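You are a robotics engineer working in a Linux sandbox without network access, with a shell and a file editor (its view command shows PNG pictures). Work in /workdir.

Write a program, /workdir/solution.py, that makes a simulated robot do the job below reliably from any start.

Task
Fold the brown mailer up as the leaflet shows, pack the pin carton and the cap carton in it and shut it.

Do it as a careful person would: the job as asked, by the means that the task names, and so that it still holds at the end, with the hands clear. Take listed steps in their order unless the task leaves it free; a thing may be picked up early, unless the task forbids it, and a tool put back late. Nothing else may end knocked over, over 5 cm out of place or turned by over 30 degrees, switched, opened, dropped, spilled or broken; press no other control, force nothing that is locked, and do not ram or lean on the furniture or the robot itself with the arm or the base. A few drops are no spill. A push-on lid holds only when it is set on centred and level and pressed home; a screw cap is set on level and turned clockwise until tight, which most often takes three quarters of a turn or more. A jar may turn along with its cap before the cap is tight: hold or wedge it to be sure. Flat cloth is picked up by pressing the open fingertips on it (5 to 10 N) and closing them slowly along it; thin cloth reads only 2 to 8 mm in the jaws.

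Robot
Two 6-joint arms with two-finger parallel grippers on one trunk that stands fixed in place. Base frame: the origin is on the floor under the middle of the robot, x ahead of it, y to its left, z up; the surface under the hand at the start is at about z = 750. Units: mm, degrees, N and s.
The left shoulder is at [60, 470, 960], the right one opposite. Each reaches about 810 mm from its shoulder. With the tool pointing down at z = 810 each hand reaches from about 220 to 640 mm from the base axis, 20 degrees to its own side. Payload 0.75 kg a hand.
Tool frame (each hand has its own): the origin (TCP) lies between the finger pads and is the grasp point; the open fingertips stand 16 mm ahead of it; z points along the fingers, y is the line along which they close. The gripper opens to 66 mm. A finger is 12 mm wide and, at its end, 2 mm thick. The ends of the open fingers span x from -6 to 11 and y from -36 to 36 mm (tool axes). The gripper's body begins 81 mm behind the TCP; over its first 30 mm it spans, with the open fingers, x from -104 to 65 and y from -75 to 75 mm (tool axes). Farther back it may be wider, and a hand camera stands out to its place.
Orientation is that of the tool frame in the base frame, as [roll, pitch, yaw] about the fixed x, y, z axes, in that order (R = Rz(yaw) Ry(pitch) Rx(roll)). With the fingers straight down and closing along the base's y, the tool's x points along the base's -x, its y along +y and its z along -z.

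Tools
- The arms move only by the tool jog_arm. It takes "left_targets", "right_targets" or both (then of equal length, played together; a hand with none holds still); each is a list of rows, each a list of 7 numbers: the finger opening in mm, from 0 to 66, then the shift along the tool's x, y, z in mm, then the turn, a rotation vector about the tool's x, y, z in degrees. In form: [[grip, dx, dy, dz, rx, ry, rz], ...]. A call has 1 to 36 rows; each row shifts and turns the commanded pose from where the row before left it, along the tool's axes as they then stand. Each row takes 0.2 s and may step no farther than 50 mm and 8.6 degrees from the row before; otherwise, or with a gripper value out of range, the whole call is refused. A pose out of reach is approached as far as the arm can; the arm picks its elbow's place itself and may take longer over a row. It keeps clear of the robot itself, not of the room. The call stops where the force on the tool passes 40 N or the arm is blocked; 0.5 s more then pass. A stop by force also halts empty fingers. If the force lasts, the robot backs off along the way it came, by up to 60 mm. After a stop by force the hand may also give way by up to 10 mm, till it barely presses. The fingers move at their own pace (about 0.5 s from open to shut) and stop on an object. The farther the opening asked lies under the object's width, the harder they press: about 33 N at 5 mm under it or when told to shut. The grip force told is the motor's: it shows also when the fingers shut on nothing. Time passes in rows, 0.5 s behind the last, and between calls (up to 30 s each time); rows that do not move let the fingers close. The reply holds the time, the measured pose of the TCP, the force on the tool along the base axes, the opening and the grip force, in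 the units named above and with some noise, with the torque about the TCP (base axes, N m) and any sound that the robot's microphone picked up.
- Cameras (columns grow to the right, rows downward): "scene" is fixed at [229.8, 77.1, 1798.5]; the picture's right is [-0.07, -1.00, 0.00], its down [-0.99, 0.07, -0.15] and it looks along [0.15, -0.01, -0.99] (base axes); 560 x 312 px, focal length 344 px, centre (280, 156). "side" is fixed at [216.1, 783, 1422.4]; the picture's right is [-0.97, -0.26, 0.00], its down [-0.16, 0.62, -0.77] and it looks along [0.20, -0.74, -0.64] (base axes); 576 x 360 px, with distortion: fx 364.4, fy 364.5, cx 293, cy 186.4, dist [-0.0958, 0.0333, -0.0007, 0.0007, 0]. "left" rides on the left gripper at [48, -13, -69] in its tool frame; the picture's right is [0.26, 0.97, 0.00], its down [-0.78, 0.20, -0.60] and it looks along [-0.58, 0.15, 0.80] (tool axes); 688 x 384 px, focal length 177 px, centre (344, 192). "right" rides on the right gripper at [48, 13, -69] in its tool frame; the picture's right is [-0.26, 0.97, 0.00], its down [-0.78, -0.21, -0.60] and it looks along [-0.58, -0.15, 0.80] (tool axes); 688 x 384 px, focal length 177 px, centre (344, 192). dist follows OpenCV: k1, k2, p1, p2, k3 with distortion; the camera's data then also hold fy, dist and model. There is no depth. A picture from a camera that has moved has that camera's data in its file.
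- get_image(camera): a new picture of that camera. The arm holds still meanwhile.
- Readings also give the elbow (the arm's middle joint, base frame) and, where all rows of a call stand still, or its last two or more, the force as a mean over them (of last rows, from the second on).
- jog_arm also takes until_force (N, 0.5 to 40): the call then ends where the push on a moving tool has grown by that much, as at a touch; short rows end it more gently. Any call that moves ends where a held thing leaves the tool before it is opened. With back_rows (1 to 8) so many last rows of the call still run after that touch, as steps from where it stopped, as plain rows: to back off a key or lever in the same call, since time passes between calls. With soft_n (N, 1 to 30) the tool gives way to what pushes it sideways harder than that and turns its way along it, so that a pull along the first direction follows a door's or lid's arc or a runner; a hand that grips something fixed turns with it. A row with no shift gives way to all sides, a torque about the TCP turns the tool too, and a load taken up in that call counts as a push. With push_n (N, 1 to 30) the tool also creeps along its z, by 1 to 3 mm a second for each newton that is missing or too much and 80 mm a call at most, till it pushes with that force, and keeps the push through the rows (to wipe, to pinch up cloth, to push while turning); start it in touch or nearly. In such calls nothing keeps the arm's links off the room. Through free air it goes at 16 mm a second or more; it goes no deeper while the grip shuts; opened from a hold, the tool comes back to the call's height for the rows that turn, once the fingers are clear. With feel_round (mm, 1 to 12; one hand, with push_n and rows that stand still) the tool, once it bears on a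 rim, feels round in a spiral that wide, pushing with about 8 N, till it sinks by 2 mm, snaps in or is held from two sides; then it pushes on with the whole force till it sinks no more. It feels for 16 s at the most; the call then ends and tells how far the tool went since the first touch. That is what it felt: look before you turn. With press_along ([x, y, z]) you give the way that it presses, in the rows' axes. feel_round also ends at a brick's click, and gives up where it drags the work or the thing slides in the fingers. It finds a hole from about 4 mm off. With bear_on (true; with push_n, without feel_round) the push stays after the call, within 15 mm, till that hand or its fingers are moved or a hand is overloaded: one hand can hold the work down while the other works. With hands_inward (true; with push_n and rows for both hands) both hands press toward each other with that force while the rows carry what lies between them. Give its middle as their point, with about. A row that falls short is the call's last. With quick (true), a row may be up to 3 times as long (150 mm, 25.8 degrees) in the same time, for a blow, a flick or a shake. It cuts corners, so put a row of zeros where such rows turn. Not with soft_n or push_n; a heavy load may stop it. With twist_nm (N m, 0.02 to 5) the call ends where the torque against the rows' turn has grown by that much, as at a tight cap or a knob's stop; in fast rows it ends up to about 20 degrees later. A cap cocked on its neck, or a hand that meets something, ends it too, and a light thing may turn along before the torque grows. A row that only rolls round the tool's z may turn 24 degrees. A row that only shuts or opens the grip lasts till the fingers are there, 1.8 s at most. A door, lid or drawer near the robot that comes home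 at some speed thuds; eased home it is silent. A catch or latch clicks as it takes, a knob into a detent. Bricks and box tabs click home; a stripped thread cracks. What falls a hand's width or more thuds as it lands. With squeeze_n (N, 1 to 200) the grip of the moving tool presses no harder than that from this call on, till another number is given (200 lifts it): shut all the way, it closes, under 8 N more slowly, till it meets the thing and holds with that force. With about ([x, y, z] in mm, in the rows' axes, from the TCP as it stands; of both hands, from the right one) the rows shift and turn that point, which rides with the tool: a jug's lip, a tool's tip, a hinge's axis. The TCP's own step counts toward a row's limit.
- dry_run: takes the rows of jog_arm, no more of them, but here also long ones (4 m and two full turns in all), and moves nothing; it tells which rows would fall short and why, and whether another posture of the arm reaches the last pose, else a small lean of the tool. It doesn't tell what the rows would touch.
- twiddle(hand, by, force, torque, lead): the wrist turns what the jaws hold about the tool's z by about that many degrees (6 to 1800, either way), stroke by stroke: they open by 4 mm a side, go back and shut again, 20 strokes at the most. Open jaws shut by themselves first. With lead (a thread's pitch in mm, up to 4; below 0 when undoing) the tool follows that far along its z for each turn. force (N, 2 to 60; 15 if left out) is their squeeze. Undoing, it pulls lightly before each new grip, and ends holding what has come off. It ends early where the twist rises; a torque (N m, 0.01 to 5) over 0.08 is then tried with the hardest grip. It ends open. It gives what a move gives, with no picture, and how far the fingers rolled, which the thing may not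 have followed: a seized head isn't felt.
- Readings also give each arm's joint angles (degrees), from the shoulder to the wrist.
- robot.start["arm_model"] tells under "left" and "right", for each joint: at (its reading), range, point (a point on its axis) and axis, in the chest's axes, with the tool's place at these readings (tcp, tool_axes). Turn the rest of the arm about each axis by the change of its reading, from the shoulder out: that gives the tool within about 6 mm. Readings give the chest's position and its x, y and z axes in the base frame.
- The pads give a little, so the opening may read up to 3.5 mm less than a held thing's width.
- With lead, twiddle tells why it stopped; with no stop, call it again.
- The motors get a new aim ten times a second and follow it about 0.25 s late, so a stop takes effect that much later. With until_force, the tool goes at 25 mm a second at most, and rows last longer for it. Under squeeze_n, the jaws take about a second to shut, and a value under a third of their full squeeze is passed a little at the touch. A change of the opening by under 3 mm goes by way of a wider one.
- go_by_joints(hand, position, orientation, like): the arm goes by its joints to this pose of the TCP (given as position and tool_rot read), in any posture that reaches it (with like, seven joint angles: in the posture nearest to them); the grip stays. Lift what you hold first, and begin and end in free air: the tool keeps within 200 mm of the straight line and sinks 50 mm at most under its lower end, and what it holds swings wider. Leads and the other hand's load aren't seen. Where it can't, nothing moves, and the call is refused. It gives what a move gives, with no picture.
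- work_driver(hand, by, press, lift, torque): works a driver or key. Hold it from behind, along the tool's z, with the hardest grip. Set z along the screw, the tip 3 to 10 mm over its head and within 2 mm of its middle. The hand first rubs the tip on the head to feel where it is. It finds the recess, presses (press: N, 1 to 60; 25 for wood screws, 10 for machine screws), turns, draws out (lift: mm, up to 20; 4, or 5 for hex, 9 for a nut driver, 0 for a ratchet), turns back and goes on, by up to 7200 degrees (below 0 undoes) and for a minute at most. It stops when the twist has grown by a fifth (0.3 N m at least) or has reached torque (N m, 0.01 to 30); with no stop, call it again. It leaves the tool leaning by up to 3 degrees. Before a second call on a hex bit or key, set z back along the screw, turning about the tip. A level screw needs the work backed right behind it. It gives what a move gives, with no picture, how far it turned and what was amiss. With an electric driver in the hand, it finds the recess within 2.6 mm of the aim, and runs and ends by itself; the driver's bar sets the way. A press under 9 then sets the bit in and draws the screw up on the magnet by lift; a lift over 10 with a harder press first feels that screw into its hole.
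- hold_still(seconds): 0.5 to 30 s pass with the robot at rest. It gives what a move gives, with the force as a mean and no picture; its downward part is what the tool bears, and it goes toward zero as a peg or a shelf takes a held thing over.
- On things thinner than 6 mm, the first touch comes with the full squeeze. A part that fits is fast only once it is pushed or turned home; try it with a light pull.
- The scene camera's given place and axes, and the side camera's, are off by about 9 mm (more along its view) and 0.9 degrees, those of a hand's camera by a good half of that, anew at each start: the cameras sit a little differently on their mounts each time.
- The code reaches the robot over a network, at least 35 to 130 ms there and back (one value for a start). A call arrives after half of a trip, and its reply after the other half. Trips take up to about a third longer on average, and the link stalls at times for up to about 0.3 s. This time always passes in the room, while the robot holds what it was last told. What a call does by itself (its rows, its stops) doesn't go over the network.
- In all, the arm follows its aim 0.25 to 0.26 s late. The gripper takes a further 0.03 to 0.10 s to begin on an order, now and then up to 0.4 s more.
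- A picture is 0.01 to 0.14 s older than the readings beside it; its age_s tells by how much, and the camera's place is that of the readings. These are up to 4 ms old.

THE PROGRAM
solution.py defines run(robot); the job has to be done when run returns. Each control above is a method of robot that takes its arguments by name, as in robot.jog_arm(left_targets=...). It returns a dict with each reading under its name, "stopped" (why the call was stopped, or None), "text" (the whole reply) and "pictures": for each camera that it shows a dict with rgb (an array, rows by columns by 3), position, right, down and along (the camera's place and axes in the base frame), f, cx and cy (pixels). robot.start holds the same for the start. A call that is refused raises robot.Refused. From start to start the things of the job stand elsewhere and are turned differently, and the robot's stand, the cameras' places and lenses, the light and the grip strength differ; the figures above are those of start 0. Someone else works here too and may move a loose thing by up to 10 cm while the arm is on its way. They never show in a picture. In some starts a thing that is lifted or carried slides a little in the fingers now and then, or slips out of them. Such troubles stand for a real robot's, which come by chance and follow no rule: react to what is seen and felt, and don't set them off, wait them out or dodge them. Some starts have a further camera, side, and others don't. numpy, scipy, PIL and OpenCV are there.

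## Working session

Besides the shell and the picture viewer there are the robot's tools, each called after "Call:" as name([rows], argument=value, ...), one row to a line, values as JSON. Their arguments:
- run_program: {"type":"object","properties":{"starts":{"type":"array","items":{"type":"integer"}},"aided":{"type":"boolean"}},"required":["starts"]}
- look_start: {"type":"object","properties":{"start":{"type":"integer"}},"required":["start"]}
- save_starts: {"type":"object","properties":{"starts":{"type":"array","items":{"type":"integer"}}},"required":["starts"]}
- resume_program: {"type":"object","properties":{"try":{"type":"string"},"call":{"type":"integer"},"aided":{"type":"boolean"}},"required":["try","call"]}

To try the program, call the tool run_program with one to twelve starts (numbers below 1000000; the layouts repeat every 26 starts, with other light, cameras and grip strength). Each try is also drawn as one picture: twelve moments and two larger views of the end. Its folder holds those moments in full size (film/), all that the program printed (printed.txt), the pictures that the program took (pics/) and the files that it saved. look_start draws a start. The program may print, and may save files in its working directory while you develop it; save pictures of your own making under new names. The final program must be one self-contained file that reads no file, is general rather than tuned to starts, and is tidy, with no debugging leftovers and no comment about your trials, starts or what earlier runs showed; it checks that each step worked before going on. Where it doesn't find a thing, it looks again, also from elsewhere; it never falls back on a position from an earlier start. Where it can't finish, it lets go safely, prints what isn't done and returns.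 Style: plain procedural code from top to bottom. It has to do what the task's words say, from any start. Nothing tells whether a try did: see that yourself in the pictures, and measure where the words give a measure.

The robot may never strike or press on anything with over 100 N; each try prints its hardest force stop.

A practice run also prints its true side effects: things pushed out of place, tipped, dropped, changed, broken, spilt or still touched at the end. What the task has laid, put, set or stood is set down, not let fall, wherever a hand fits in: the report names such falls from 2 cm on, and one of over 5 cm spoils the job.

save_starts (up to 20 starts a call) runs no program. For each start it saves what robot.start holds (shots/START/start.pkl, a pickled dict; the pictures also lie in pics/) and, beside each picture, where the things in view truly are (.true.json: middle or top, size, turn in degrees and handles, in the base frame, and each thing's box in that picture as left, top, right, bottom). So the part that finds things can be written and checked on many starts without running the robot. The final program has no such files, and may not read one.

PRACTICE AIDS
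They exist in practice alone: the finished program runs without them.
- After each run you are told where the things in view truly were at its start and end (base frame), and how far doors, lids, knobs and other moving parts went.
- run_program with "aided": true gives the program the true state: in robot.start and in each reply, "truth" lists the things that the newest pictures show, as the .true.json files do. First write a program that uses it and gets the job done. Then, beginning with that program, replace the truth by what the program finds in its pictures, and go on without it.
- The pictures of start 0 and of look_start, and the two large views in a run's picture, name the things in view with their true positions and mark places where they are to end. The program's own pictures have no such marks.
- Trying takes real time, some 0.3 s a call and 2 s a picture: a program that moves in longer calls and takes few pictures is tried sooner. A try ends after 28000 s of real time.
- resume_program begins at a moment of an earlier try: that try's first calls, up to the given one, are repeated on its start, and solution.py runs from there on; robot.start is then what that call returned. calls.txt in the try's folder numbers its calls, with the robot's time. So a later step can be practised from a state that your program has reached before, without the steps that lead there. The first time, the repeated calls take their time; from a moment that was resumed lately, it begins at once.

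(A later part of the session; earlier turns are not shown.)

```bash
cd /workdir && H='[LR](be|fe|in|out|top)|Rlidw'; echo "--- 7"; ./lg 62.7 3 99 "$H" | head -42; echo "--- 10";  ./lg 62.10 4 99 "Rlidw|tuck" | head -14; echo "--- 20";  ./lg 62.20 4 5 "Rlidw|tuck" | head -12
```

```text
--- 7
139 LOC s (320.3 -1.7 -4.9) sh0.98 {b=86} [-5 3 2 y1] b=85
141 LOC s (320.3 -1.7 -4.9) sh0.98 {b=86} [-5 3 2 y1] b=85
145 hold l(18 71 4) e(-2.7 3.9 1.8) F(-3 2 21) [-5 3 1 y1] b=85
146 slid l(19 68 4) e(-1.5 0.7 1.5) F(4 -4 14) [-14 -3 1 y-5] b=76
149 LOC s+r (388.6 -5.7 -10.3) sh0.98 {b=79 lid=-3 Rw=12} [-5 3 1 y0] b=76
155 down r(-122 24 -0) e(-1.8 0.3 -0.4) F(0 0 -2) [-5 4 1 y0] b=76
156 edge r(-110 22 -1) e(1.7 -1.7 -0.5) F(-13 3 4) [-5 4 1 y0] b=76
157 lift r(-109 21 1) e(1.1 -3.1 -2.6) F(-9 -3 -0) [-3 4 1 y1] b=76 f=2
158 peel 22.4 r(-58 14 43) e(31.9 -9.9 -1.3) F(0 -0 0) [-2 4 1 y2] b=76
160 set r(-114 22 46) e(-0.4 -1.6 -0.7) F(0 -2 -1) [-2 4 1 y2] b=76
161 LOC s (390.0 -5.1 -8.7) sh0.98 {b=79 lid=-4 tuck=2} [-4 4 1 y1] b=76
164 down r(-121 23 -0) e(-1.1 -1.2 -0.6) F(0 -1 2) [-5 3 1 y1] b=76
165 edge r(-108 22 -1) e(3.1 -2.3 -0.2) F(-13 0 4) [-4 4 1 y1] b=76
166 lift r(-108 21 1) e(0.7 -3.5 -2.7) F(-8 -2 -2) [-3 4 1 y2] b=76 f=2
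167 peel 19.3 r(-58 16 45) e(30.1 -8.2 1.2) F(1 3 0) [-3 4 1 y2] b=76
169 set r(-115 23 44) e(-1.6 -1.0 -2.7) F(0 2 -1) [-3 4 1 y2] b=76
170 LOC s (391.8 -5.0 -7.5) sh0.98 {b=79 lid=-4 tuck=2} [-4 3 1 y1] b=76
173 down r(-122 23 -0) e(-1.5 -0.8 -0.5) F(-0 -3 1) [-4 3 1 y1] b=76
174 edge r(-108 21 -0) e(3.3 -2.6 -0.2) F(-8 3 4) [-3 4 1 y1] b=76
175 lift r(-107 21 2) e(0.8 -3.4 -2.3) F(-7 -0 -1) [-2 4 1 y2] b=76 f=2
176 peel 19.5 r(-59 13 45) e(29.7 -11.0 0.5) F(0 -1 0) [-2 4 1 y2] b=76
178 set r(-115 22 45) e(-1.3 -1.8 -1.2) F(0 -0 -0) [-2 4 1 y2] b=76
179 LOC s (393.7 -4.9 -6.3) sh0.97 {b=79 lid=-4 tuck=3} [-4 3 1 y0] b=76
182 low r(-116 25 0) e(-12.0 1.4 -0.5) F(-2 1 4) [-4 3 1 y0] b=76
183 44 r(-83 21 34) e(2.5 -2.7 0.0) F(-1 -4 -0) g65.8 [-4 3 1 y0] b=76
184 140 r(2 10 21) e(15.5 -13.9 -9.1) F(-0 -2 1) [-4 3 1 y0] b=76
186 front r(-83 -149 139) e(-2.5 0.8 -0.7) F(-1 2 -0) [-4 3 1 y0] b=76
189 LOC s+r (394.6 -5.0 -6.2) sh0.98 {b=78 lid=-3 Rw=12} [-5 4 1 y0] b=76
!! raise the front wall: the front wall does not stand
189  [-5 4 1 y0] b=76
196 LOC s (394.6 -4.3 -6.2) sh0.99 {b=79 lid=-3} [-4 4 1 y0] 
198 LOC s (394.7 -4.4 -6.2) sh0.98 {b=79 lid=-4 tuck=2} [-4 4 1 y0] b=76
202 hold l(19 70 4) e(-2.4 3.1 1.4) F(-3 1 23) [-4 4 1 y0] b=76
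205 LOC s+r (395.2 -4.6 -6.2) sh0.98 {b=78 lid=-3 Rw=12} [-5 4 1 y0] b=76
211 down r(-122 24 -0) e(-1.9 0.2 -0.6) F(0 1 2) [-5 4 1 y0] b=76
212 edge r(-109 22 -0) e(2.9 -2.4 -0.1) F(-11 -1 6) [-4 3 1 y1] b=76
213 lift r(-108 21 -0) e(0.3 -2.6 -4.1) F(-7 2 1) [-4 3 1 y1] b=76
214 peel 19.6 r(-59 11 44) e(29.6 -12.8 0.3) F(-2 -4 1) [-3 3 1 y2] b=76
216 set r(-114 24 43) e(-0.2 0.2 -3.3) F(2 6 -1) [-3 3 1 y2] b=76
217 LOC s (396.6 -4.6 -5.1) sh0.99 {b=79 lid=-3} [-4 3 1 y1] b=76
220 down r(-122 24 -0) e(-1.7 -0.2 -0.6) F(-1 -1 2) [-4 3 1 y1] b=76
221 edge r(-108 22 -1) e(3.1 -1.9 -0.3) F(-13 -3 3) [-3 3 1 y1] b=76
--- 10
160 LOC s (379.5 -8.9 -2.1) sh0.96 {b=68 f=85} [0 -2 1 y0] 
162 LOC s (379.5 -8.9 -2.1) sh0.93 {b=68 f=86} [0 -2 1 y0] Lbe=-8 b=68 f=83
165 clamp l(-52 24 26) e(1.4 -1.3 1.4) F(-0 1 0) g1.9 [1 -3 2 y0] Lbe=-8 Rbe=-7 b=68 f=85
166 press l(-53 26 24) e(-0.2 0.1 0.2) F(-1 -2 17) g2.0 [0 -2 2 y0] Lbe=-8 Rbe=-7 b=68 f=83
170 LOC s+r (378.8 -9.0 -2.1) sh0.90 {b=68 f=83 Lbe=-10 Lfe=-12 Rbe=-10 Rfe=10 Rw=12} [0 -2 2 y0] Lbe=-8 Rbe=-7 b=68 f=84
!! fold in the right ears: stopped in row 7 (right hand): the force on the tool passed its limit at 40 N (the readings are from after the stop); the commanded pose is now the 
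172  [0 -3 2 y-1] Lbe=-8 Rbe=-7 b=68 f=84
181 LOC s (379.0 -9.4 -3.0) sh0.97 {b=68 f=85} [0 -3 1 y0] 
183 LOC s (378.9 -9.4 -3.1) sh0.95 {b=68 f=86} [0 -3 1 y0] Lbe=-8 b=68 f=83
186 clamp l(-53 26 25) e(0.1 0.2 0.5) F(-1 1 1) g2.0 [-1 -2 2 y0] Lbe=-8 Rbe=-7 b=69 f=86
187 press l(-54 26 24) e(-0.5 0.8 -0.1) F(1 -5 15) g2.0 [-1 -2 2 y0] Lbe=-8 Rbe=-7 b=69 f=83
191 LOC s+r (377.6 -9.0 -3.0) sh0.93 {b=68 f=83 Lbe=-10 Lfe=-12 Rbe=-10 Rfe=10 Rw=12} [0 -2 2 y0] Lbe=-8 Rbe=-7 b=69 f=83
!! fold in the right ears: stopped in row 8 (right hand): the force on the tool passed its limit at 40 N (the readings are from after the stop); the commanded pose is now the 
193  [0 -3 2 y-1] Lbe=-8 Rbe=-7 b=69 f=84
--- 20
139 LOC s (398.3 -17.9 -2.6) sh0.83 {b=72 f=85} [-6 0 1 y0] 
141 LOC s (398.2 -18.0 -2.6) sh0.77 {b=72 f=86} [-6 0 1 y0] Lbe=-10 b=72 f=82
144 clamp l(-52 25 26) e(0.9 -0.4 1.8) F(0 -0 0) g1.7 [-4 0 2 y0] Lbe=-10 Rbe=-10 b=72 f=85
146 press l(-53 25 26) e(0.1 -0.7 1.7) F(1 -4 15) g1.8 [-5 0 2 y0] Lbe=-10 Rbe=-10 b=72 f=84
150 LOC s+r (379.6 -0.5 -0.3) sh0.82 {b=71 f=84 Lbe=-10 Lfe=-12 Rbe=-10 Rfe=10 Rw=13} [-7 0 2 y-1] Lbe=-10 Rbe=-10 b=72 f=84
!! fold in the right ears: stopped in row 8 (right hand): the force on the tool passed its limit at 40 N (the readings are from after the stop); the commanded pose is now the 
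152  [-7 -1 2 y-1] Lbe=-10 Rbe=-10 b=72 f=84
161 LOC s (379.4 -1.2 -1.2) sh0.79 {b=72 f=85} [-6 0 1 y0] 
163 LOC s (379.2 -1.4 -1.1) sh0.72 {b=71 f=85} [-6 0 1 y0] Lbe=-10 b=72 f=82
166 clamp l(-52 26 25) e(1.3 0.2 0.5) F(0 -0 -1) g2.1 [-4 0 2 y-1] Lbe=-10 Rbe=-10 b=73 f=85
167 press l(-53 27 24) e(-0.3 1.0 0.1) F(2 -1 16) g2.2 [-5 0 2 y-1] Lbe=-10 Rbe=-10 b=73 f=84
171 LOC s+r (380.6 -1.2 -1.6) sh0.79 {b=72 f=84 Lbe=-10 Lfe=-12 Rbe=-10 Rfe=10 Rw=13} [-7 0 2 y0] Lbe=-10 Rbe=-10 b=73 f=84
```

```bash
cd /workdir && wc -l src/*.py
```

```text
  310 src/a_core.py
  353 src/b_see.py
  381 src/c_fold.py
  181 src/d_pack.py
  126 src/e_shut.py
   67 src/f_main.py
   90 src/z_dev.py
 1508 total
```

```bash
cd /workdir && cat src/a_core.py
```

```text
import re

import numpy as np
import cv2
from scipy.ndimage import map_coordinates
from scipy.optimize import least_squares
from scipy.spatial.transform import Rotation

# ---------------------------------------------------------------- the arms

TABLE = 750.0
UPPER_ARM, FOREARM, HAND = 305.9, 300.0, 199.8
SIDE = {'left': 1, 'right': -1}
OTHER = {'left': 'right', 'right': 'left'}
GIVE = np.array([1.2, 0.22, 0.23, 4.0, 1.2, 4.0])           # degrees a joint yields per N m
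GRIPPER = np.array([(x, side * y, z) for x, y, z in ((-25, 60, -50), (28, 60, -50), (-20, 76, -72), (22, 76, -72), (65, 22, -72),
                                                     (-110, 22, -93)) for side in (1, -1)], float)
UP = np.array([0.0, 0.0, 1.0])
STATE = {}


class Trouble(Exception):
    """A step did not work."""


def turn(vector):
    return Rotation.from_rotvec(np.array(vector, float), degrees=True).as_matrix()


def turn_of(matrix):
    return Rotation.from_matrix(matrix).as_rotvec(degrees=True)


def heading(degrees):
    return np.array([np.cos(np.radians(degrees)), np.sin(np.radians(degrees)), 0.0])


def shoulder(hand):
    return np.array([60.0, 470.0 * SIDE[hand], 960.0])


def forward(hand, q):
    """TCP pose at the joint angles q, with a point on each joint's axis and the axis itself."""
    waist = turn([0, 0, q[0]])
    elbow = shoulder(hand) + UPPER_ARM * (waist @ turn([0, q[1] + 11.31 - 90, 0]))[:, 0]
    fore = waist @ turn([0, q[1] + q[2] - 90, 0])
    wrist = elbow + FOREARM * fore[:, 0]
    rolled = fore @ turn([q[3], 0, 0])
    end = rolled @ turn([0, q[4], 0]) @ turn([q[5], 0, 0])
    points = np.array([shoulder(hand), shoulder(hand), elbow, wrist, wrist, wrist])
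    axes = np.array([UP, waist[:, 1], waist[:, 1], fore[:, 0], rolled[:, 1], end[:, 0]])
    return wrist + HAND * end[:, 0], np.stack([-end[:, 2], end[:, 1], end[:, 0]], 1), points, axes


def inverse(hand, position, rotation):
    """Joint angles for a TCP pose, elbow up and wrist bent down."""
    wrist = position - HAND * rotation[:, 2] - shoulder(hand)
    reach = min(np.linalg.norm(wrist), UPPER_ARM + FOREARM - 0.01)
    rise = np.degrees(np.arctan2(wrist[2], np.hypot(wrist[0], wrist[1])))
    upper = rise + np.degrees(np.arccos((UPPER_ARM ** 2 + reach ** 2 - FOREARM ** 2) / (2 * UPPER_ARM * reach)))
    lower = rise - np.degrees(np.arccos((FOREARM ** 2 + reach ** 2 - UPPER_ARM ** 2) / (2 * FOREARM * reach)))
    waist = np.degrees(np.arctan2(wrist[1], wrist[0]))
    m = (turn([0, 0, waist]) @ turn([0, -lower, 0])).T @ np.stack([rotation[:, 2], rotation[:, 1], -rotation[:, 0]], 1)
    bends = np.degrees([np.arctan2(m[1, 0], -m[2, 0]), np.arccos(np.clip(m[0, 0], -1, 1)), np.arctan2(m[0, 1], m[0, 2])])
    return np.array([waist, 90 - 11.31 - upper, upper + 11.31 - lower, *bends])


def slack(hand, q):
    """How far each joint sags from its aim under the arm's weight, and how far it trails when moving, in degrees."""
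    position, _, points, axes = forward(hand, q)
    elbow, wrist = points[2], points[3]
    weights = [(7.8, (points[0] + elbow) / 2), (7.4, (elbow + wrist) / 2), (7.8, (wrist + position) / 2 - 15 * axes[5])]
    at_shoulder, at_elbow = (sum(weight * np.cross(UP, centre - points[joint]) @ axes[joint] / 1000
                                 for weight, centre in weights[joint - 1:]) for joint in (1, 2))
    return (np.array([0, 0.171 * at_shoulder, 0.15 * at_elbow, 0, 0.05, 0]),
            np.array([0.25, 0.1 * at_shoulder, 0.15 * at_elbow, 0.12, 0.12, 0.3]))


def comfortable(q):
    return q[1] < 68 and 22 < q[2] < 172 and abs(q[3]) < 168 and 10 < q[4] < 120 and abs(q[5]) < 168


def within_reach(hand, point, rotation):
    """Whether a fingertip pose of the base frame is easy on the joints and keeps the gripper clear of the robot's own stand."""
    q = inverse(hand, point - rotation @ fingertip(0, 0), rotation)
    position, axes = forward(hand, q - STATE[hand]['offsets'])[:2]
    corners = position + GRIPPER @ axes.T
    return (comfortable(q) and q[2] > 36 and 17 < q[4] < 112 and abs(q[5]) < 155
            and np.linalg.norm(np.maximum(corners[:, ::2] - (180, 865), 0), axis=1).min() > 25)


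def read_pose(hand):
    reply = STATE['reply']
    return np.array(reply[hand + '_position']), Rotation.from_euler('xyz', reply[hand + '_tool_rot'], degrees=True).as_matrix()


def true_joints(hand):
    return inverse(hand, *read_pose(hand)) + STATE[hand]['offsets']


def to_base(point, box=None):
    x, y, yaw = STATE['box'] if box is None else box
    return np.array([x, y, TABLE]) + turn([0, 0, yaw]) @ np.array(point, float)


def to_box(point):
    x, y, yaw = STATE['box']
    return turn([0, 0, -yaw]) @ (np.array(point, float) - [x, y, TABLE])


def box_axes():
    return turn([0, 0, STATE['box'][2]])


def tilted(towards, lean, camera=180):
    """Tool orientation in the mailer's axes: camera towards one heading, then the body leaning towards another."""
    x = heading(camera)
    return turn(lean * heading(towards + 90)) @ np.stack([x, np.cross(x, UP), -UP], 1)


def own(hand, towards, lean, camera):
    """A tool orientation given for the left hand, mirrored for the right one."""
    return tilted(SIDE[hand] * towards, lean, SIDE[hand] * camera)


def fingertip(finger, grip):
    """The end of one finger (finger is +1 or -1 along the tool's y), or the point between both (0), in tool axes."""
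    return np.array([3.0, finger * (grip / 2 + 1), 16.0])


def where(hand, finger=0):
    """Where a fingertip is now, in the mailer's frame."""
    position, rotation = forward(hand, true_joints(hand))[:2]
    return to_box(position + rotation @ fingertip(finger, STATE['reply'][hand + '_grip_width']))


def opening(hand):
    return STATE['reply'][hand + '_grip_width']


def send(control, **arguments):
    try:
        reply = STATE['reply'] = getattr(STATE['robot'], control)(**arguments)
    except STATE['robot'].Refused as refusal:
        raise Trouble('%s was refused: %s' % (control, refusal))
    STATE['clicked'] |= 'heard: click' in reply['text']
    return reply


def require(condition, complaint):
    if not condition:
        raise Trouble(complaint)


def aim_again(hand, aim):
    """Set a hand's commanded pose outright; after a stop the robot has put it wherever the hand was."""
    q = inverse(hand, *aim)
    flip = -SIDE[hand]
    return not send('go_by_joints', hand=hand, position=aim[0].tolist(),
                    orientation=Rotation.from_matrix(aim[1]).as_euler('xyz', degrees=True).tolist(),
                    like=[float(v) for v in (flip * q[0], q[1], 0, q[2], flip * q[3], q[4], flip * q[5])])['stopped']


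def take_aim():
    """Make sure of both hands' commanded poses, from which all rows count."""
    for hand in SIDE:
        require(any(aim_again(hand, STATE[hand]['aim']) for _ in range(3)), 'the %s arm is blocked' % hand)


def note_stop():
    """After a stop the robot aims at where its hands are."""
    for hand in SIDE:
        STATE[hand].update(aim=read_pose(hand), goal=forward(hand, true_joints(hand))[:2], push=np.zeros(3))


def play(paths):
    """Send one arm, or both together, through lists of (joint angles, finger opening)."""
    rows = {hand: [] for hand in paths}
    aims = [{hand: STATE[hand]['aim'] for hand in SIDE}]
    for stations in zip(*paths.values()):
        steps = {}
        for hand, (q, grip) in zip(paths, stations):
            position, rotation = forward(hand, q)[:2]
            steps[hand] = (grip, position - aims[-1][hand][0], turn_of(aims[-1][hand][1].T @ rotation))
        parts = 1 + int(max(max(np.linalg.norm(shift) / 48, np.linalg.norm(twist) / 8.4) for _, shift, twist in steps.values()))
        for _ in range(parts):
            aims.append(dict(aims[-1]))
            for hand, (grip, shift, twist) in steps.items():
                position, rotation = aims[-1][hand]
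                rows[hand].append([float(v) for v in (grip, *(rotation.T @ shift / parts), *(twist / parts))])
                aims[-1][hand] = (position + shift / parts, rotation @ turn(twist / parts))
    done = 0
    try:
        while done < len(aims) - 1:
            reply = send('jog_arm', **{hand + '_targets': rows[hand][done:done + 36] for hand in paths})
            if 'left the tool' in (reply['stopped'] or ''):
                require(not any(STATE[hand]['holds'] == 'carton' for hand in paths), 'a carton slipped out of the fingers')
                done += int(re.search(r'row (\d+)', reply['stopped']).group(1))
                tell('lost', list(paths)[0])
                require(any(all(aim_again(hand, aims[done][hand]) for hand in SIDE) for _ in range(5)), 'the arms did not go on')
            else:
                require(not reply['stopped'], reply['stopped'])
                require('out of reach' not in reply['text'], 'a pose was out of reach')
                done += 36
    except Trouble:
        note_stop()
        raise
    for hand in paths:
        STATE[hand]['aim'] = aims[-1][hand]


def jump(hand, point, rotation, finger=0, grip=None):
    """Go by the joints, through free air, to put a fingertip at a point of the mailer's frame."""
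    arm = STATE[hand]
    grip = arm['grip'] if grip is None else grip
    rotation = box_axes() @ rotation
    position = to_base(point) - rotation @ fingertip(finger, grip)
    q = inverse(hand, position, rotation)
    DEVHOOK(hand, q, None)
    require(comfortable(q), 'the %s hand cannot reach there' % hand)
    first, last = inverse(hand, *arm['aim']), q - arm['offsets'] - slack(hand, q)[0]
    count = int(max(np.linalg.norm(position - arm['goal'][0]) / 40, np.linalg.norm(last - first) / 7.5)) + 2
    arm.update(goal=(position, rotation), grip=grip, push=np.zeros(3))
    play({hand: [(each, grip) for each in np.linspace(first, last, count + 1)[1:]]})


def way(point=None, rotation=None, grip=None, push=None):
    """A waypoint in the mailer's frame; what is left out stays as it was. push is the force to exert there."""
    return point, rotation, grip, push


def plan(hand, ways, finger=0, pace=20.0):
    """The path that leads a fingertip through the waypoints, pace mm a row, making up for the joints' sag, friction and give."""
    arm = STATE[hand]
    position, rotation = arm['goal']
    grip, push = arm['grip'], arm['push']
    stations = []
    for point, new_rotation, new_grip, new_push in ways:
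        start = position + rotation @ fingertip(finger, grip)
        shift = np.zeros(3) if point is None else to_base(point) - start
        twist = np.zeros(3) if new_rotation is None else turn_of(box_axes() @ new_rotation @ rotation.T)
        widen = 0 if new_grip is None else new_grip - grip
        more = np.zeros(3) if new_push is None else box_axes() @ np.array(new_push, float) - push
        count = int(np.ceil(max(np.linalg.norm(shift) / pace, np.linalg.norm(twist) / min(6, pace / 1.5),
                                np.linalg.norm(more) / 4, abs(widen) / (pace if finger else 30), 0.1)))
        for share in np.arange(1, count + 1) / count:
            turned = turn(share * twist) @ rotation
            tip = start + share * shift
            width = float(np.clip(grip + share * widen, 0, 66))
            stations.append((tip - turned @ fingertip(finger, width), turned, width, push + share * more, tip))
        position, rotation, grip, push = stations[-1][:4]
    DEVHOOK(hand, stations, finger)
    before = inverse(hand, *arm['goal']) if arm['push'].any() else true_joints(hand)
    drive = np.zeros(6)
    path = []
    for position, rotation, grip, push, tip in stations:
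        q = inverse(hand, position, rotation)
        require(comfortable(q), 'the %s hand cannot reach there' % hand)
        points, axes = forward(hand, q)[2:]
        drive = np.clip(drive + (q - before) / 0.12, -1, 1)
        sag, trail = slack(hand, q)
        settled = q - arm['offsets'] - sag + GIVE * (np.cross(tip - points, push) * axes).sum(1) / 1000
        path.append((settled + drive * trail, grip))
        before = q
    arm.update(goal=(position, rotation), grip=grip, push=push)
    return path + [path[-1], (settled, grip)]


def move(hand, ways, finger=0, pace=20.0):
    play({hand: plan(hand, ways, finger, pace)})


def lag(hand):
    """How far the fingertips are from where they were sent, in the mailer's axes."""
    position, rotation = STATE[hand]['goal']
    return where(hand) - to_box(position + rotation @ fingertip(0, 0))


def backwards(hand):
    return -box_axes().T @ STATE[hand]['goal'][1][:, 2]


def pause(seconds):
    send('hold_still', seconds=seconds)


def rest(hand):
    """Take a hand up and out to its own side, where it hides nothing."""
    point = np.array([300.0, 520 * SIDE[hand], TABLE + 230])
    if np.linalg.norm(to_base(where(hand)) - point) > 50:
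        jump(hand, to_box(point), box_axes().T @ tilted(0, 0))


def release(hand):
    """Open the fingers a little and draw them back along their own line."""
    STATE[hand]['holds'] = None
    move(hand, [way(push=np.zeros(3)), way(grip=min(66, opening(hand) + 26)), way(), way(where(hand) + 75 * backwards(hand)),
                way(where(hand) + 130 * backwards(hand))])


def wake(robot):
    STATE.clear()
    STATE.update(robot=robot, reply=robot.start, box=np.zeros(3), angles={}, clicked=False)
    for hand in SIDE:
        picture = robot.start['pictures'][hand]
        position, rotation = read_pose(hand)
        axes = np.stack([picture['right'], picture['down'], picture['along']], 1)
        STATE[hand] = dict(offsets=np.zeros(6), mount=np.zeros(6), aim=(position, rotation), goal=(position, rotation), grip=66.0,
                           push=np.zeros(3), holds=None,
                           camera=(rotation.T @ (np.array(picture['position']) - position), rotation.T @ axes))
```

```bash
cd /workdir && cat src/b_see.py
```

```text
# ---------------------------------------------------------------- the mailer's shape
# Its frame: the origin under the middle of the floor, a towards the lid, b to the left, z up.

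CARD = 2.6
OUTLINES = {
    'floor': [(-51.5, -88.2), (51.5, -88.2), (51.5, 88.2), (-51.5, 88.2)],
    'front wall': [(-51.5, 84.8), (-110.4, 84.8), (-110.4, 9), (-104, 7), (-100.5, 0), (-104, -7), (-110.4, -9),
                   (-110.4, -84.8), (-51.5, -84.8)],
    'back wall': [(51.5, -84.8), (110.4, -84.8), (110.4, 84.8), (51.5, 84.8)],
    'lid': [(110.4, -76.9), (210, -76.9), (210, 76.9), (110.4, 76.9)],
    'tuck flap': [(210, -73), (247, -73), (258, -68), (263, -57), (263, 57), (258, 68), (247, 73), (210, 73)],
}
HINGES = {'front wall': ('floor', 0, -51.5), 'back wall': ('floor', 0, 51.5), 'lid': ('back wall', 0, 110.4),
          'tuck flap': ('lid', 0, 210.0)}                 # parent, the axis across the crease, the crease's place
SIDE_PARTS = {
    'wing': ('lid', 76.9, [(114, 76.9), (203, 76.9), (203, 81), (186, 126), (160, 126), (140, 116), (124, 101), (114, 84)]),
    'back ear': ('back wall', 84.8, [(54.5, 84.8), (108.5, 84.8), (107, 104), (92, 130.6), (58, 130.6), (54.5, 126)]),
    'front ear': ('front wall', 84.8, [(-54.5, 84.8), (-108.5, 84.8), (-107, 104), (-92, 130.6), (-58, 130.6), (-54.5, 126)]),
    'outer wall': ('floor', 88.2, [(-51.5, 88.2), (51.5, 88.2), (51.5, 147.3), (-51.5, 147.3)]),
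    'wall top': ('outer wall', 147.3, [(-48.5, 147.3), (48.5, 147.3), (48.5, 154), (-48.5, 154)]),
    'inner wall': ('wall top', 154.0, [(-48.5, 154), (48.5, 154), (46.3, 210), (10, 210), (9, 212.4),
                                       (-9, 212.4), (-10, 210), (-46.3, 210)]),
}
for _side, _sign in SIDE.items():
    for _name, (_parent, _crease, _outline) in SIDE_PARTS.items():
        OUTLINES[_side + ' ' + _name] = [(a, _sign * b) for a, b in _outline]
        HINGES[_side + ' ' + _name] = (_side + ' ' + _parent if _parent in SIDE_PARTS else _parent, 1, _sign * _crease)


def edge_samples(outline):
    """Points along both rims of a panel, and the rim's direction at each."""
    corners = np.array(outline, float)
    points, directions = [], []
    for first, second in zip(corners, np.roll(corners, -1, 0)):
        length = np.linalg.norm(second - first)
        count = max(1, int(length / 4))
        for share in (np.arange(count) + 0.5) / count:
            for z in (0, CARD):
                points.append([*(first + share * (second - first)), z])
                directions.append([*((second - first) / length), 0])
    return np.array(points), np.array(directions)


SAMPLES = {name: edge_samples(outline) for name, outline in OUTLINES.items()}


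def panel_poses(angles):
    poses = {'floor': (np.eye(3), np.zeros(3))}
    for name, (parent, across, crease) in HINGES.items():
        angle = np.radians(angles.get(name, 0.0)) * np.sign(crease)
        fold = np.eye(3)
        fold[across, across] = fold[2, 2] = np.cos(angle)
        fold[2, across], fold[across, 2] = np.sin(angle), -np.sin(angle)
        pivot = np.array([0, 0, CARD / 2])
        pivot[across] = crease
        rotation, origin = poses[parent]
        poses[name] = (rotation @ fold, origin + rotation @ (pivot - fold @ pivot))
    return poses


def rim_points(angles, along=0.0):
    poses = panel_poses(angles)
    return np.vstack([(points + along * directions) @ poses[name][0].T + poses[name][1]
                      for name, (points, directions) in SAMPLES.items()])


# ---------------------------------------------------------------- seeing

def take(name):
    """A picture: brown is about 1 on card and 0 on the table, clear is 0 where the black robot hides the view."""
    return prepare(name, STATE['robot'].get_image(camera=name)['pictures'][name])


def prepare(name, picture):
    rgb, lens = picture['rgb'], (picture['f'], picture['cx'] - 0.5, picture['cy'] - 0.5)
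    if 'dist' in picture:
        given, wanted = (np.array([[lens[0], 0, lens[1]], [0, f, lens[2]], [0, 0, 1]]) for f in (picture['fy'], lens[0]))
        rgb = cv2.undistort(rgb, given, np.array(picture['dist']), None, wanted)
    smooth = cv2.GaussianBlur(rgb.astype(np.float32), (0, 0), 0.7) + 6
    warmth = np.log(smooth[..., 0] / smooth[..., 2])
    redness = np.log(smooth[..., 0] / smooth[..., 1])
    light = smooth.max(2)
    counts, edges = np.histogram(warmth[light > 80], np.arange(-0.4, 1.2, 0.02))
    counts = np.convolve(counts, [1, 2, 3, 2, 1], 'same')
    grey = edges[np.argmax(np.sqrt(counts[:-18] * (counts[18:] + 0.002 * counts.max())) * (counts[:-18] + 1) ** 0.1)] + 0.01
    table = (np.abs(warmth - grey) < 0.04) & (light > 80)
    brown = (warmth - grey) / 0.36
    clear = light > np.where(brown > 0.7, 0.22, 0.5) * np.percentile(light[table], 70)
    view = dict(name=name, brown=brown, clear=clear.astype(np.float32), lens=lens,
                blue=np.clip((grey - warmth) / 0.6, 0, 1) * (light > 50),
                orange=np.clip((redness - np.median(redness[table]) - (0.25 if name in SIDE else 0.1)) / 0.3, 0, 1)
                * (light > 0.6 * np.percentile(light[table], 70)),
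                axes=np.stack([picture['right'], picture['down'], picture['along']], 1), place=np.array(picture['position']))
    if name in SIDE:
        place, axes = STATE[name]['camera']
        rotation = view['axes'] @ axes.T
        view['joints'] = inverse(name, view['place'] - rotation @ place, Rotation.from_matrix(rotation).as_matrix())
    elif 'scene' in STATE:
        view['axes'], view['place'] = STATE['scene']
    return view


def camera_of(view, box, offsets=None, mount=None):
    """The camera's axes, place and lens in the frame of a mailer that lies at box = (x, y, yaw)."""
    axes, place = view['axes'], view['place']
    if view['name'] in SIDE:
        arm = STATE[view['name']]
        mount = arm['mount'] if mount is None else mount
        position, rotation = forward(view['name'], view['joints'] + (arm['offsets'] if offsets is None else offsets))[:2]
        axes, place = rotation @ arm['camera'][1] @ turn(mount[3:]), position + rotation @ (arm['camera'][0] + mount[:3])
    back = turn([0, 0, -box[2]])
    return back @ axes, back @ (place - [box[0], box[1], TABLE]), view['lens']


def nudged(camera, by):
    return turn(by[3:6]) @ camera[0], camera[1] + by[:3], camera[2]


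def project(camera, points):
    axes, place, (focal, column, row) = camera
    seen = (points - place) @ axes
    return np.array([column, row]) + focal * seen[..., :2] / np.maximum(seen[..., 2:], 8), seen[..., 2]


def sample(image, pixels):
    return map_coordinates(image, [pixels[..., 1], pixels[..., 0]], order=1)


def silhouette(camera, angles, shape):
    poses = panel_poses(angles)
    mask = np.zeros(shape, np.uint8)
    for name, outline in OUTLINES.items():
        corners = np.array(outline, float)
        rim = np.vstack([np.linspace(a, b, 4, endpoint=False) for a, b in zip(corners, np.roll(corners, -1, 0))])
        for z in (0, CARD / 2, CARD):
            pixels = project(camera, np.c_[rim, np.full(len(rim), z)] @ poses[name][0].T + poses[name][1])[0]
            cv2.fillPoly(mask, [np.round(np.clip(pixels, -4000, 4000) * 8).astype(np.int32)], 1, shift=3)
    return mask.astype(np.float32)


def rim_matches(view, camera, angles, reach):
    """Pair the model's outline with the nearest card-to-table edges of the picture, within reach pixels."""
    pixels, depth = project(camera, rim_points(angles))
    tangent = project(camera, rim_points(angles, 1.0))[0] - pixels
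    normal = tangent[:, ::-1] * [1, -1] / (np.linalg.norm(tangent, axis=1, keepdims=True) + 1e-9)
    mask = silhouette(camera, angles, view['brown'].shape)
    step = sample(mask, pixels - 1.6 * normal) - sample(mask, pixels + 1.6 * normal)
    normal *= np.where(step < 0, -1, 1)[:, None]
    outer = np.nonzero((np.abs(step) > 0.6) & (depth > 20) & (sample(mask, pixels + 5 * normal) < 0.3)
                       & (sample(mask, pixels - 4 * normal) > 0.7))[0]
    span = np.arange(-reach - 3, reach + 5)
    lines = pixels[outer, None] + span[None, :, None] * normal[outer, None]
    brown, clear = sample(view['brown'], lines), sample(view['clear'], lines) > 0.9
    k = np.arange(3, len(span) - 4)
    edge = ((brown[:, k] >= 0.5) & (brown[:, k + 1] < 0.5) & (brown[:, k - 2] > 0.65) & (brown[:, k - 2] < 1.7)
            & (brown[:, k + 3] < 0.4) & clear[:, k - 2] & clear[:, k] & clear[:, k + 1] & clear[:, k + 3])
    offset = span[k] + (brown[:, k] - 0.5) / np.maximum(brown[:, k] - brown[:, k + 1], 1e-6)
    nearest = np.argmin(np.where(edge, np.abs(offset), 1e9), 1)
    rows = np.arange(len(outer))
    found = edge[rows, nearest]
    index = outer[found]
    visible = clear[:, reach] & clear[:, reach + 6]
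    return index, normal[index], pixels[index] + offset[rows, nearest][found, None] * normal[index], outer[visible]


def misses(camera, points, matches):
    index, normal, pixels = matches[:3]
    return ((project(camera, points[index])[0] - pixels) * normal).sum(1)


def fit_outline(views, model, spread, reaches=(30, 22, 16, 11, 8, 6, 4, 3, 3)):
    """Adjust the parameters of model(x) -> (cameras, angles), each within about its spread, to the pictures' edges."""
    spread = np.array(spread, float)
    x = np.zeros(len(spread))
    for reach in reaches:
        cameras, angles = model(x * spread)
        matches = [rim_matches(view, camera, angles, reach) for view, camera in zip(views, cameras)]

        def errors(trial):
            cameras, angles = model(trial * spread)
            points = rim_points(angles)
            return np.concatenate([misses(camera, points, each) for camera, each in zip(cameras, matches)])

        error = errors(x)
        slopes = np.stack([(errors(x + 0.01 * unit) - error) * 100 for unit in np.eye(len(x))], 1)
        step, scale = np.zeros(len(x)), max(1.0, reach / 4)
        for _ in range(4):
            weights = 1 / (1 + ((error + slopes @ step) / scale) ** 2) / (3 * scale) ** 2
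            information = slopes.T @ (slopes * weights[:, None]) + np.eye(len(x))
            step = -np.linalg.solve(information, slopes.T @ (weights * error) + x)
        x = x + step
    share = len(error) / max(40, sum(len(each[3]) for each in matches))
    return x * spread, share, matches


def plan_view(view, image, height, cell, centre, half):
    """An image laid out on a level plane of the base frame, half cells each way: rows run along x, columns along y."""
    x, y = np.mgrid[-half[0]:half[0] + 1, -half[1]:half[1] + 1] * cell + np.reshape(centre[:2], (2, 1, 1))
    pixels, depth = project(camera_of(view, np.zeros(3)), np.stack([x, y, np.full(x.shape, height)], -1))
    return (sample(image, pixels) * (depth > 20)).astype(np.float32)


def card_votes(view):
    return np.where((view['brown'] > 0.5) & (view['brown'] < 2.2), 1.0, -1.0) * view['clear']


def find_mailer(view, near, span, yaws):
    """Search a picture for the mailer, folded as it is thought to be, within span mm; gives (x, y, yaw) and a score."""
    reach = int(span / 4)
    plan = plan_view(view, card_votes(view), 0, 4.0, near, (85 + reach, 85 + reach))
    eye = camera_of(view, [*near[:2], 0])[1]
    poses = panel_poses(STATE['angles'])
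    best = (-1e9, None)
    for yaw in yaws:
        shape = np.zeros((171, 171), np.float32)
        for name, outline in OUTLINES.items():
            corners = (np.c_[outline, np.full(len(outline), CARD / 2)] @ poses[name][0].T + poses[name][1]) @ turn([0, 0, yaw]).T
            shadow = eye[:2] + (corners[:, :2] - eye[:2]) * eye[2] / (eye[2] - corners[:, 2:])
            cv2.fillPoly(shape, [np.round((shadow[:, ::-1] / 4 + 85) * 8).astype(np.int32)], 1, shift=3)
        scores = cv2.matchTemplate(plan, 1.5 * shape - 0.5 * cv2.dilate(shape, np.ones((11, 11))), cv2.TM_CCORR) / shape.sum()
        row, column = np.unravel_index(np.argmax(scores), scores.shape)
        if scores[row, column] > best[0]:
            best = (scores[row, column], np.array([near[0] + 4.0 * (row - reach), near[1] + 4.0 * (column - reach), yaw]))
    return best[1], best[0]


def sight_blank(view):
    """The flat blank's place as one picture gives it, that picture's edge matches and its camera; None if it is not seen well."""
    box, score = find_mailer(view, (370, 0), 260, range(-66, 67, 3))
    camera = camera_of(view, box)
    _, share, matches = fit_outline([view], lambda x: ([nudged(camera, x)], {}), [15, 15, 12, 4, 4, 4],
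                                       (40, 30, 22, 16, 11, 8, 6, 4, 3, 3) if view['name'] in SIDE else (6, 4, 3, 2))
    return (box, matches[0]) if score > 0.2 and share > 0.65 and len(matches[0][0]) > 100 else None


def calibrate_scene(view):
    """Correct the fixed camera's pose by the blank, whose place the hands' cameras have given."""
    camera = camera_of(view, STATE['box'])
    by, share, _ = fit_outline([view], lambda x: ([nudged(camera, x)], {}), [9, 9, 14, 0.9, 0.9, 0.9], (16, 12, 8, 6, 4, 3, 2, 2))
    axes, place, _ = nudged(camera, by)
    if share > 0.7:
        STATE['scene'] = (box_axes() @ axes, to_base(place))
    return share > 0.7


def overlap(views, box, angles):
    return sum((card_votes(view) * silhouette(camera_of(view, box), angles, view['brown'].shape)).sum() for view in views)


def fit_mailer(views, spreads):
    """Refine the mailer's place and the named fold angles; gives the share of its outline that was found."""
    box, angles, count = STATE['box'], STATE['angles'], len(views)

    def model(x):
        cameras = [nudged(camera_of(view, box + x[:3]), np.r_[x[3 + 3 * k:6 + 3 * k], 0, 0, 0]) for k, view in enumerate(views)]
        return cameras, {**angles, **{name: angles.get(name, 0) + by for name, by in zip(spreads, x[3 + 3 * count:])}}

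    x, share, _ = fit_outline(views, model, [10, 10, 5] + [0.8] * 3 * count + list(spreads.values()), (9, 7, 5, 4, 3, 2, 2))
    STATE.update(box=box + x[:3], angles=model(x)[1])
    return share


def solve_calibration(sightings):
    """Fit the blank's place and each arm's joint offsets and camera mount; gives each picture's mean miss."""
    spread = np.array([100, 100, 30] + [1.5, 1, 1, 4, 2, 3, 5, 5, 5, 0.6, 0.6, 0.6] * 2, float)
    start = np.r_[np.median([box for _, box, _ in sightings], 0), np.zeros(24)]
    points = rim_points({})

    def errors(x):
        own = {'left': x[3:15], 'right': x[15:]}
        return [misses(camera_of(view, x[:3], own[view['name']][:6], own[view['name']][6:]), points, matches)
                for view, _, matches in sightings]

    x = least_squares(lambda x: np.concatenate([each / 8 for each in errors(x)] + [(x - start) / spread]), start, x_scale=spread).x
    STATE['box'] = x[:3]
    STATE['left'].update(offsets=x[3:9], mount=x[9:15])
    STATE['right'].update(offsets=x[15:21], mount=x[21:])
    return [np.abs(each).mean() for each in errors(x)]


def calibrate():
    """Look at the flat blank from several postures of each arm, to learn where it lies and how arms and cameras misread."""
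    postures = [((-60, 30, 130), 0, 0, 180), ((-30, 150, 75), 90, 45, 180), ((-30, 40, 100), 135, 35, 180),
                ((0, 120, 105), 0, 0, 90), ((0, 100, 85), 90, 40, 90)]
    take_aim()
    for hand in SIDE:
        rest(hand)
    guess = (sight_blank(take('scene')) or [np.array([350.0, 0, 0])])[0]
    sightings = []
    for hand, side in SIDE.items():
        for (a, b, z), towards, lean, camera in postures:
            STATE['box'] = np.array([np.clip(guess[0], 330, 400), side * np.clip(side * guess[1], -20, 45), 0])
            jump(hand, (a, side * b, z), own(hand, towards, lean, camera), grip=66)
            view = take(hand)
            sighting = sight_blank(view)
            if sighting:
                sightings.append((view, *sighting))
                guess = sighting[0]
        rest(hand)
    while True:
        require(all(sum(view['name'] == hand for view, _, _ in sightings) >= 4 for hand in SIDE), 'the blank was not seen well enough')
        miss = solve_calibration(sightings)
        tell('cal %s %s' % (f0(miss, 1), f0(STATE['box'], 1)))
        if max(miss) < 1.5:
            break
        del sightings[int(np.argmax(miss))]
    STATE.pop('scene', None)
    require(calibrate_scene(take('scene')), 'the fixed camera does not show the blank where the hands saw it')


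def angle(name):
    return STATE['angles'].get(name, 0.0)


def choose(views, choices):
    """Of several sets of fold angles, adopt the one whose outline covers the card in the pictures best."""
    STATE['angles'] = max(({**STATE['angles'], **choice} for choice in choices), key=lambda each: overlap(views, STATE['box'], each))


def locate(hand=None, unsure=(), here=False):
    """Find the mailer anew, from above and with one hand's camera; unsure lists, for doubtful folds, how they may stand.

    Gives how far, in mm, it was from where it was thought to be."""
    if hand and not here:
        jump(hand, (10, 225 * SIDE[hand], 200), own(hand, 90, 50, 90), grip=66)
    views = [take(name) for name in ('scene', hand) if name]
    before = STATE['box']
    for choices in unsure:
        choose(views, choices)
    found = find_mailer(views[0], before, 132, before[2] + np.arange(-45, 46, 3))[0]
    if overlap(views[:1], found, STATE['angles']) > 1.05 * overlap(views[:1], before, STATE['angles']):
        STATE['box'] = found
    spreads = {name: 4 for name in ('back wall', 'front wall') if angle(name) > 20}
    if angle('back wall') > 20:
        spreads.update({name: 3 for name in ('lid', 'tuck flap', 'left wing', 'right wing')})
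    for _ in range(2 if unsure else 1):
        for choices in unsure:
            choose(views, choices)
            spreads.update({name: 10 for name in choices[0] if name in spreads})
        share = fit_mailer(views, spreads)
    report(views, share)
    require(share > 0.45, 'the mailer is not seen as it should be')
    return np.linalg.norm((STATE['box'] - before) * [1, 1, 2])


def one_of(name, *angles):
    return [{name: each} for each in angles]


def check_place():
    """A last look before a hand comes down on the mailer."""
    require(locate() < 20, 'the mailer has moved')
```

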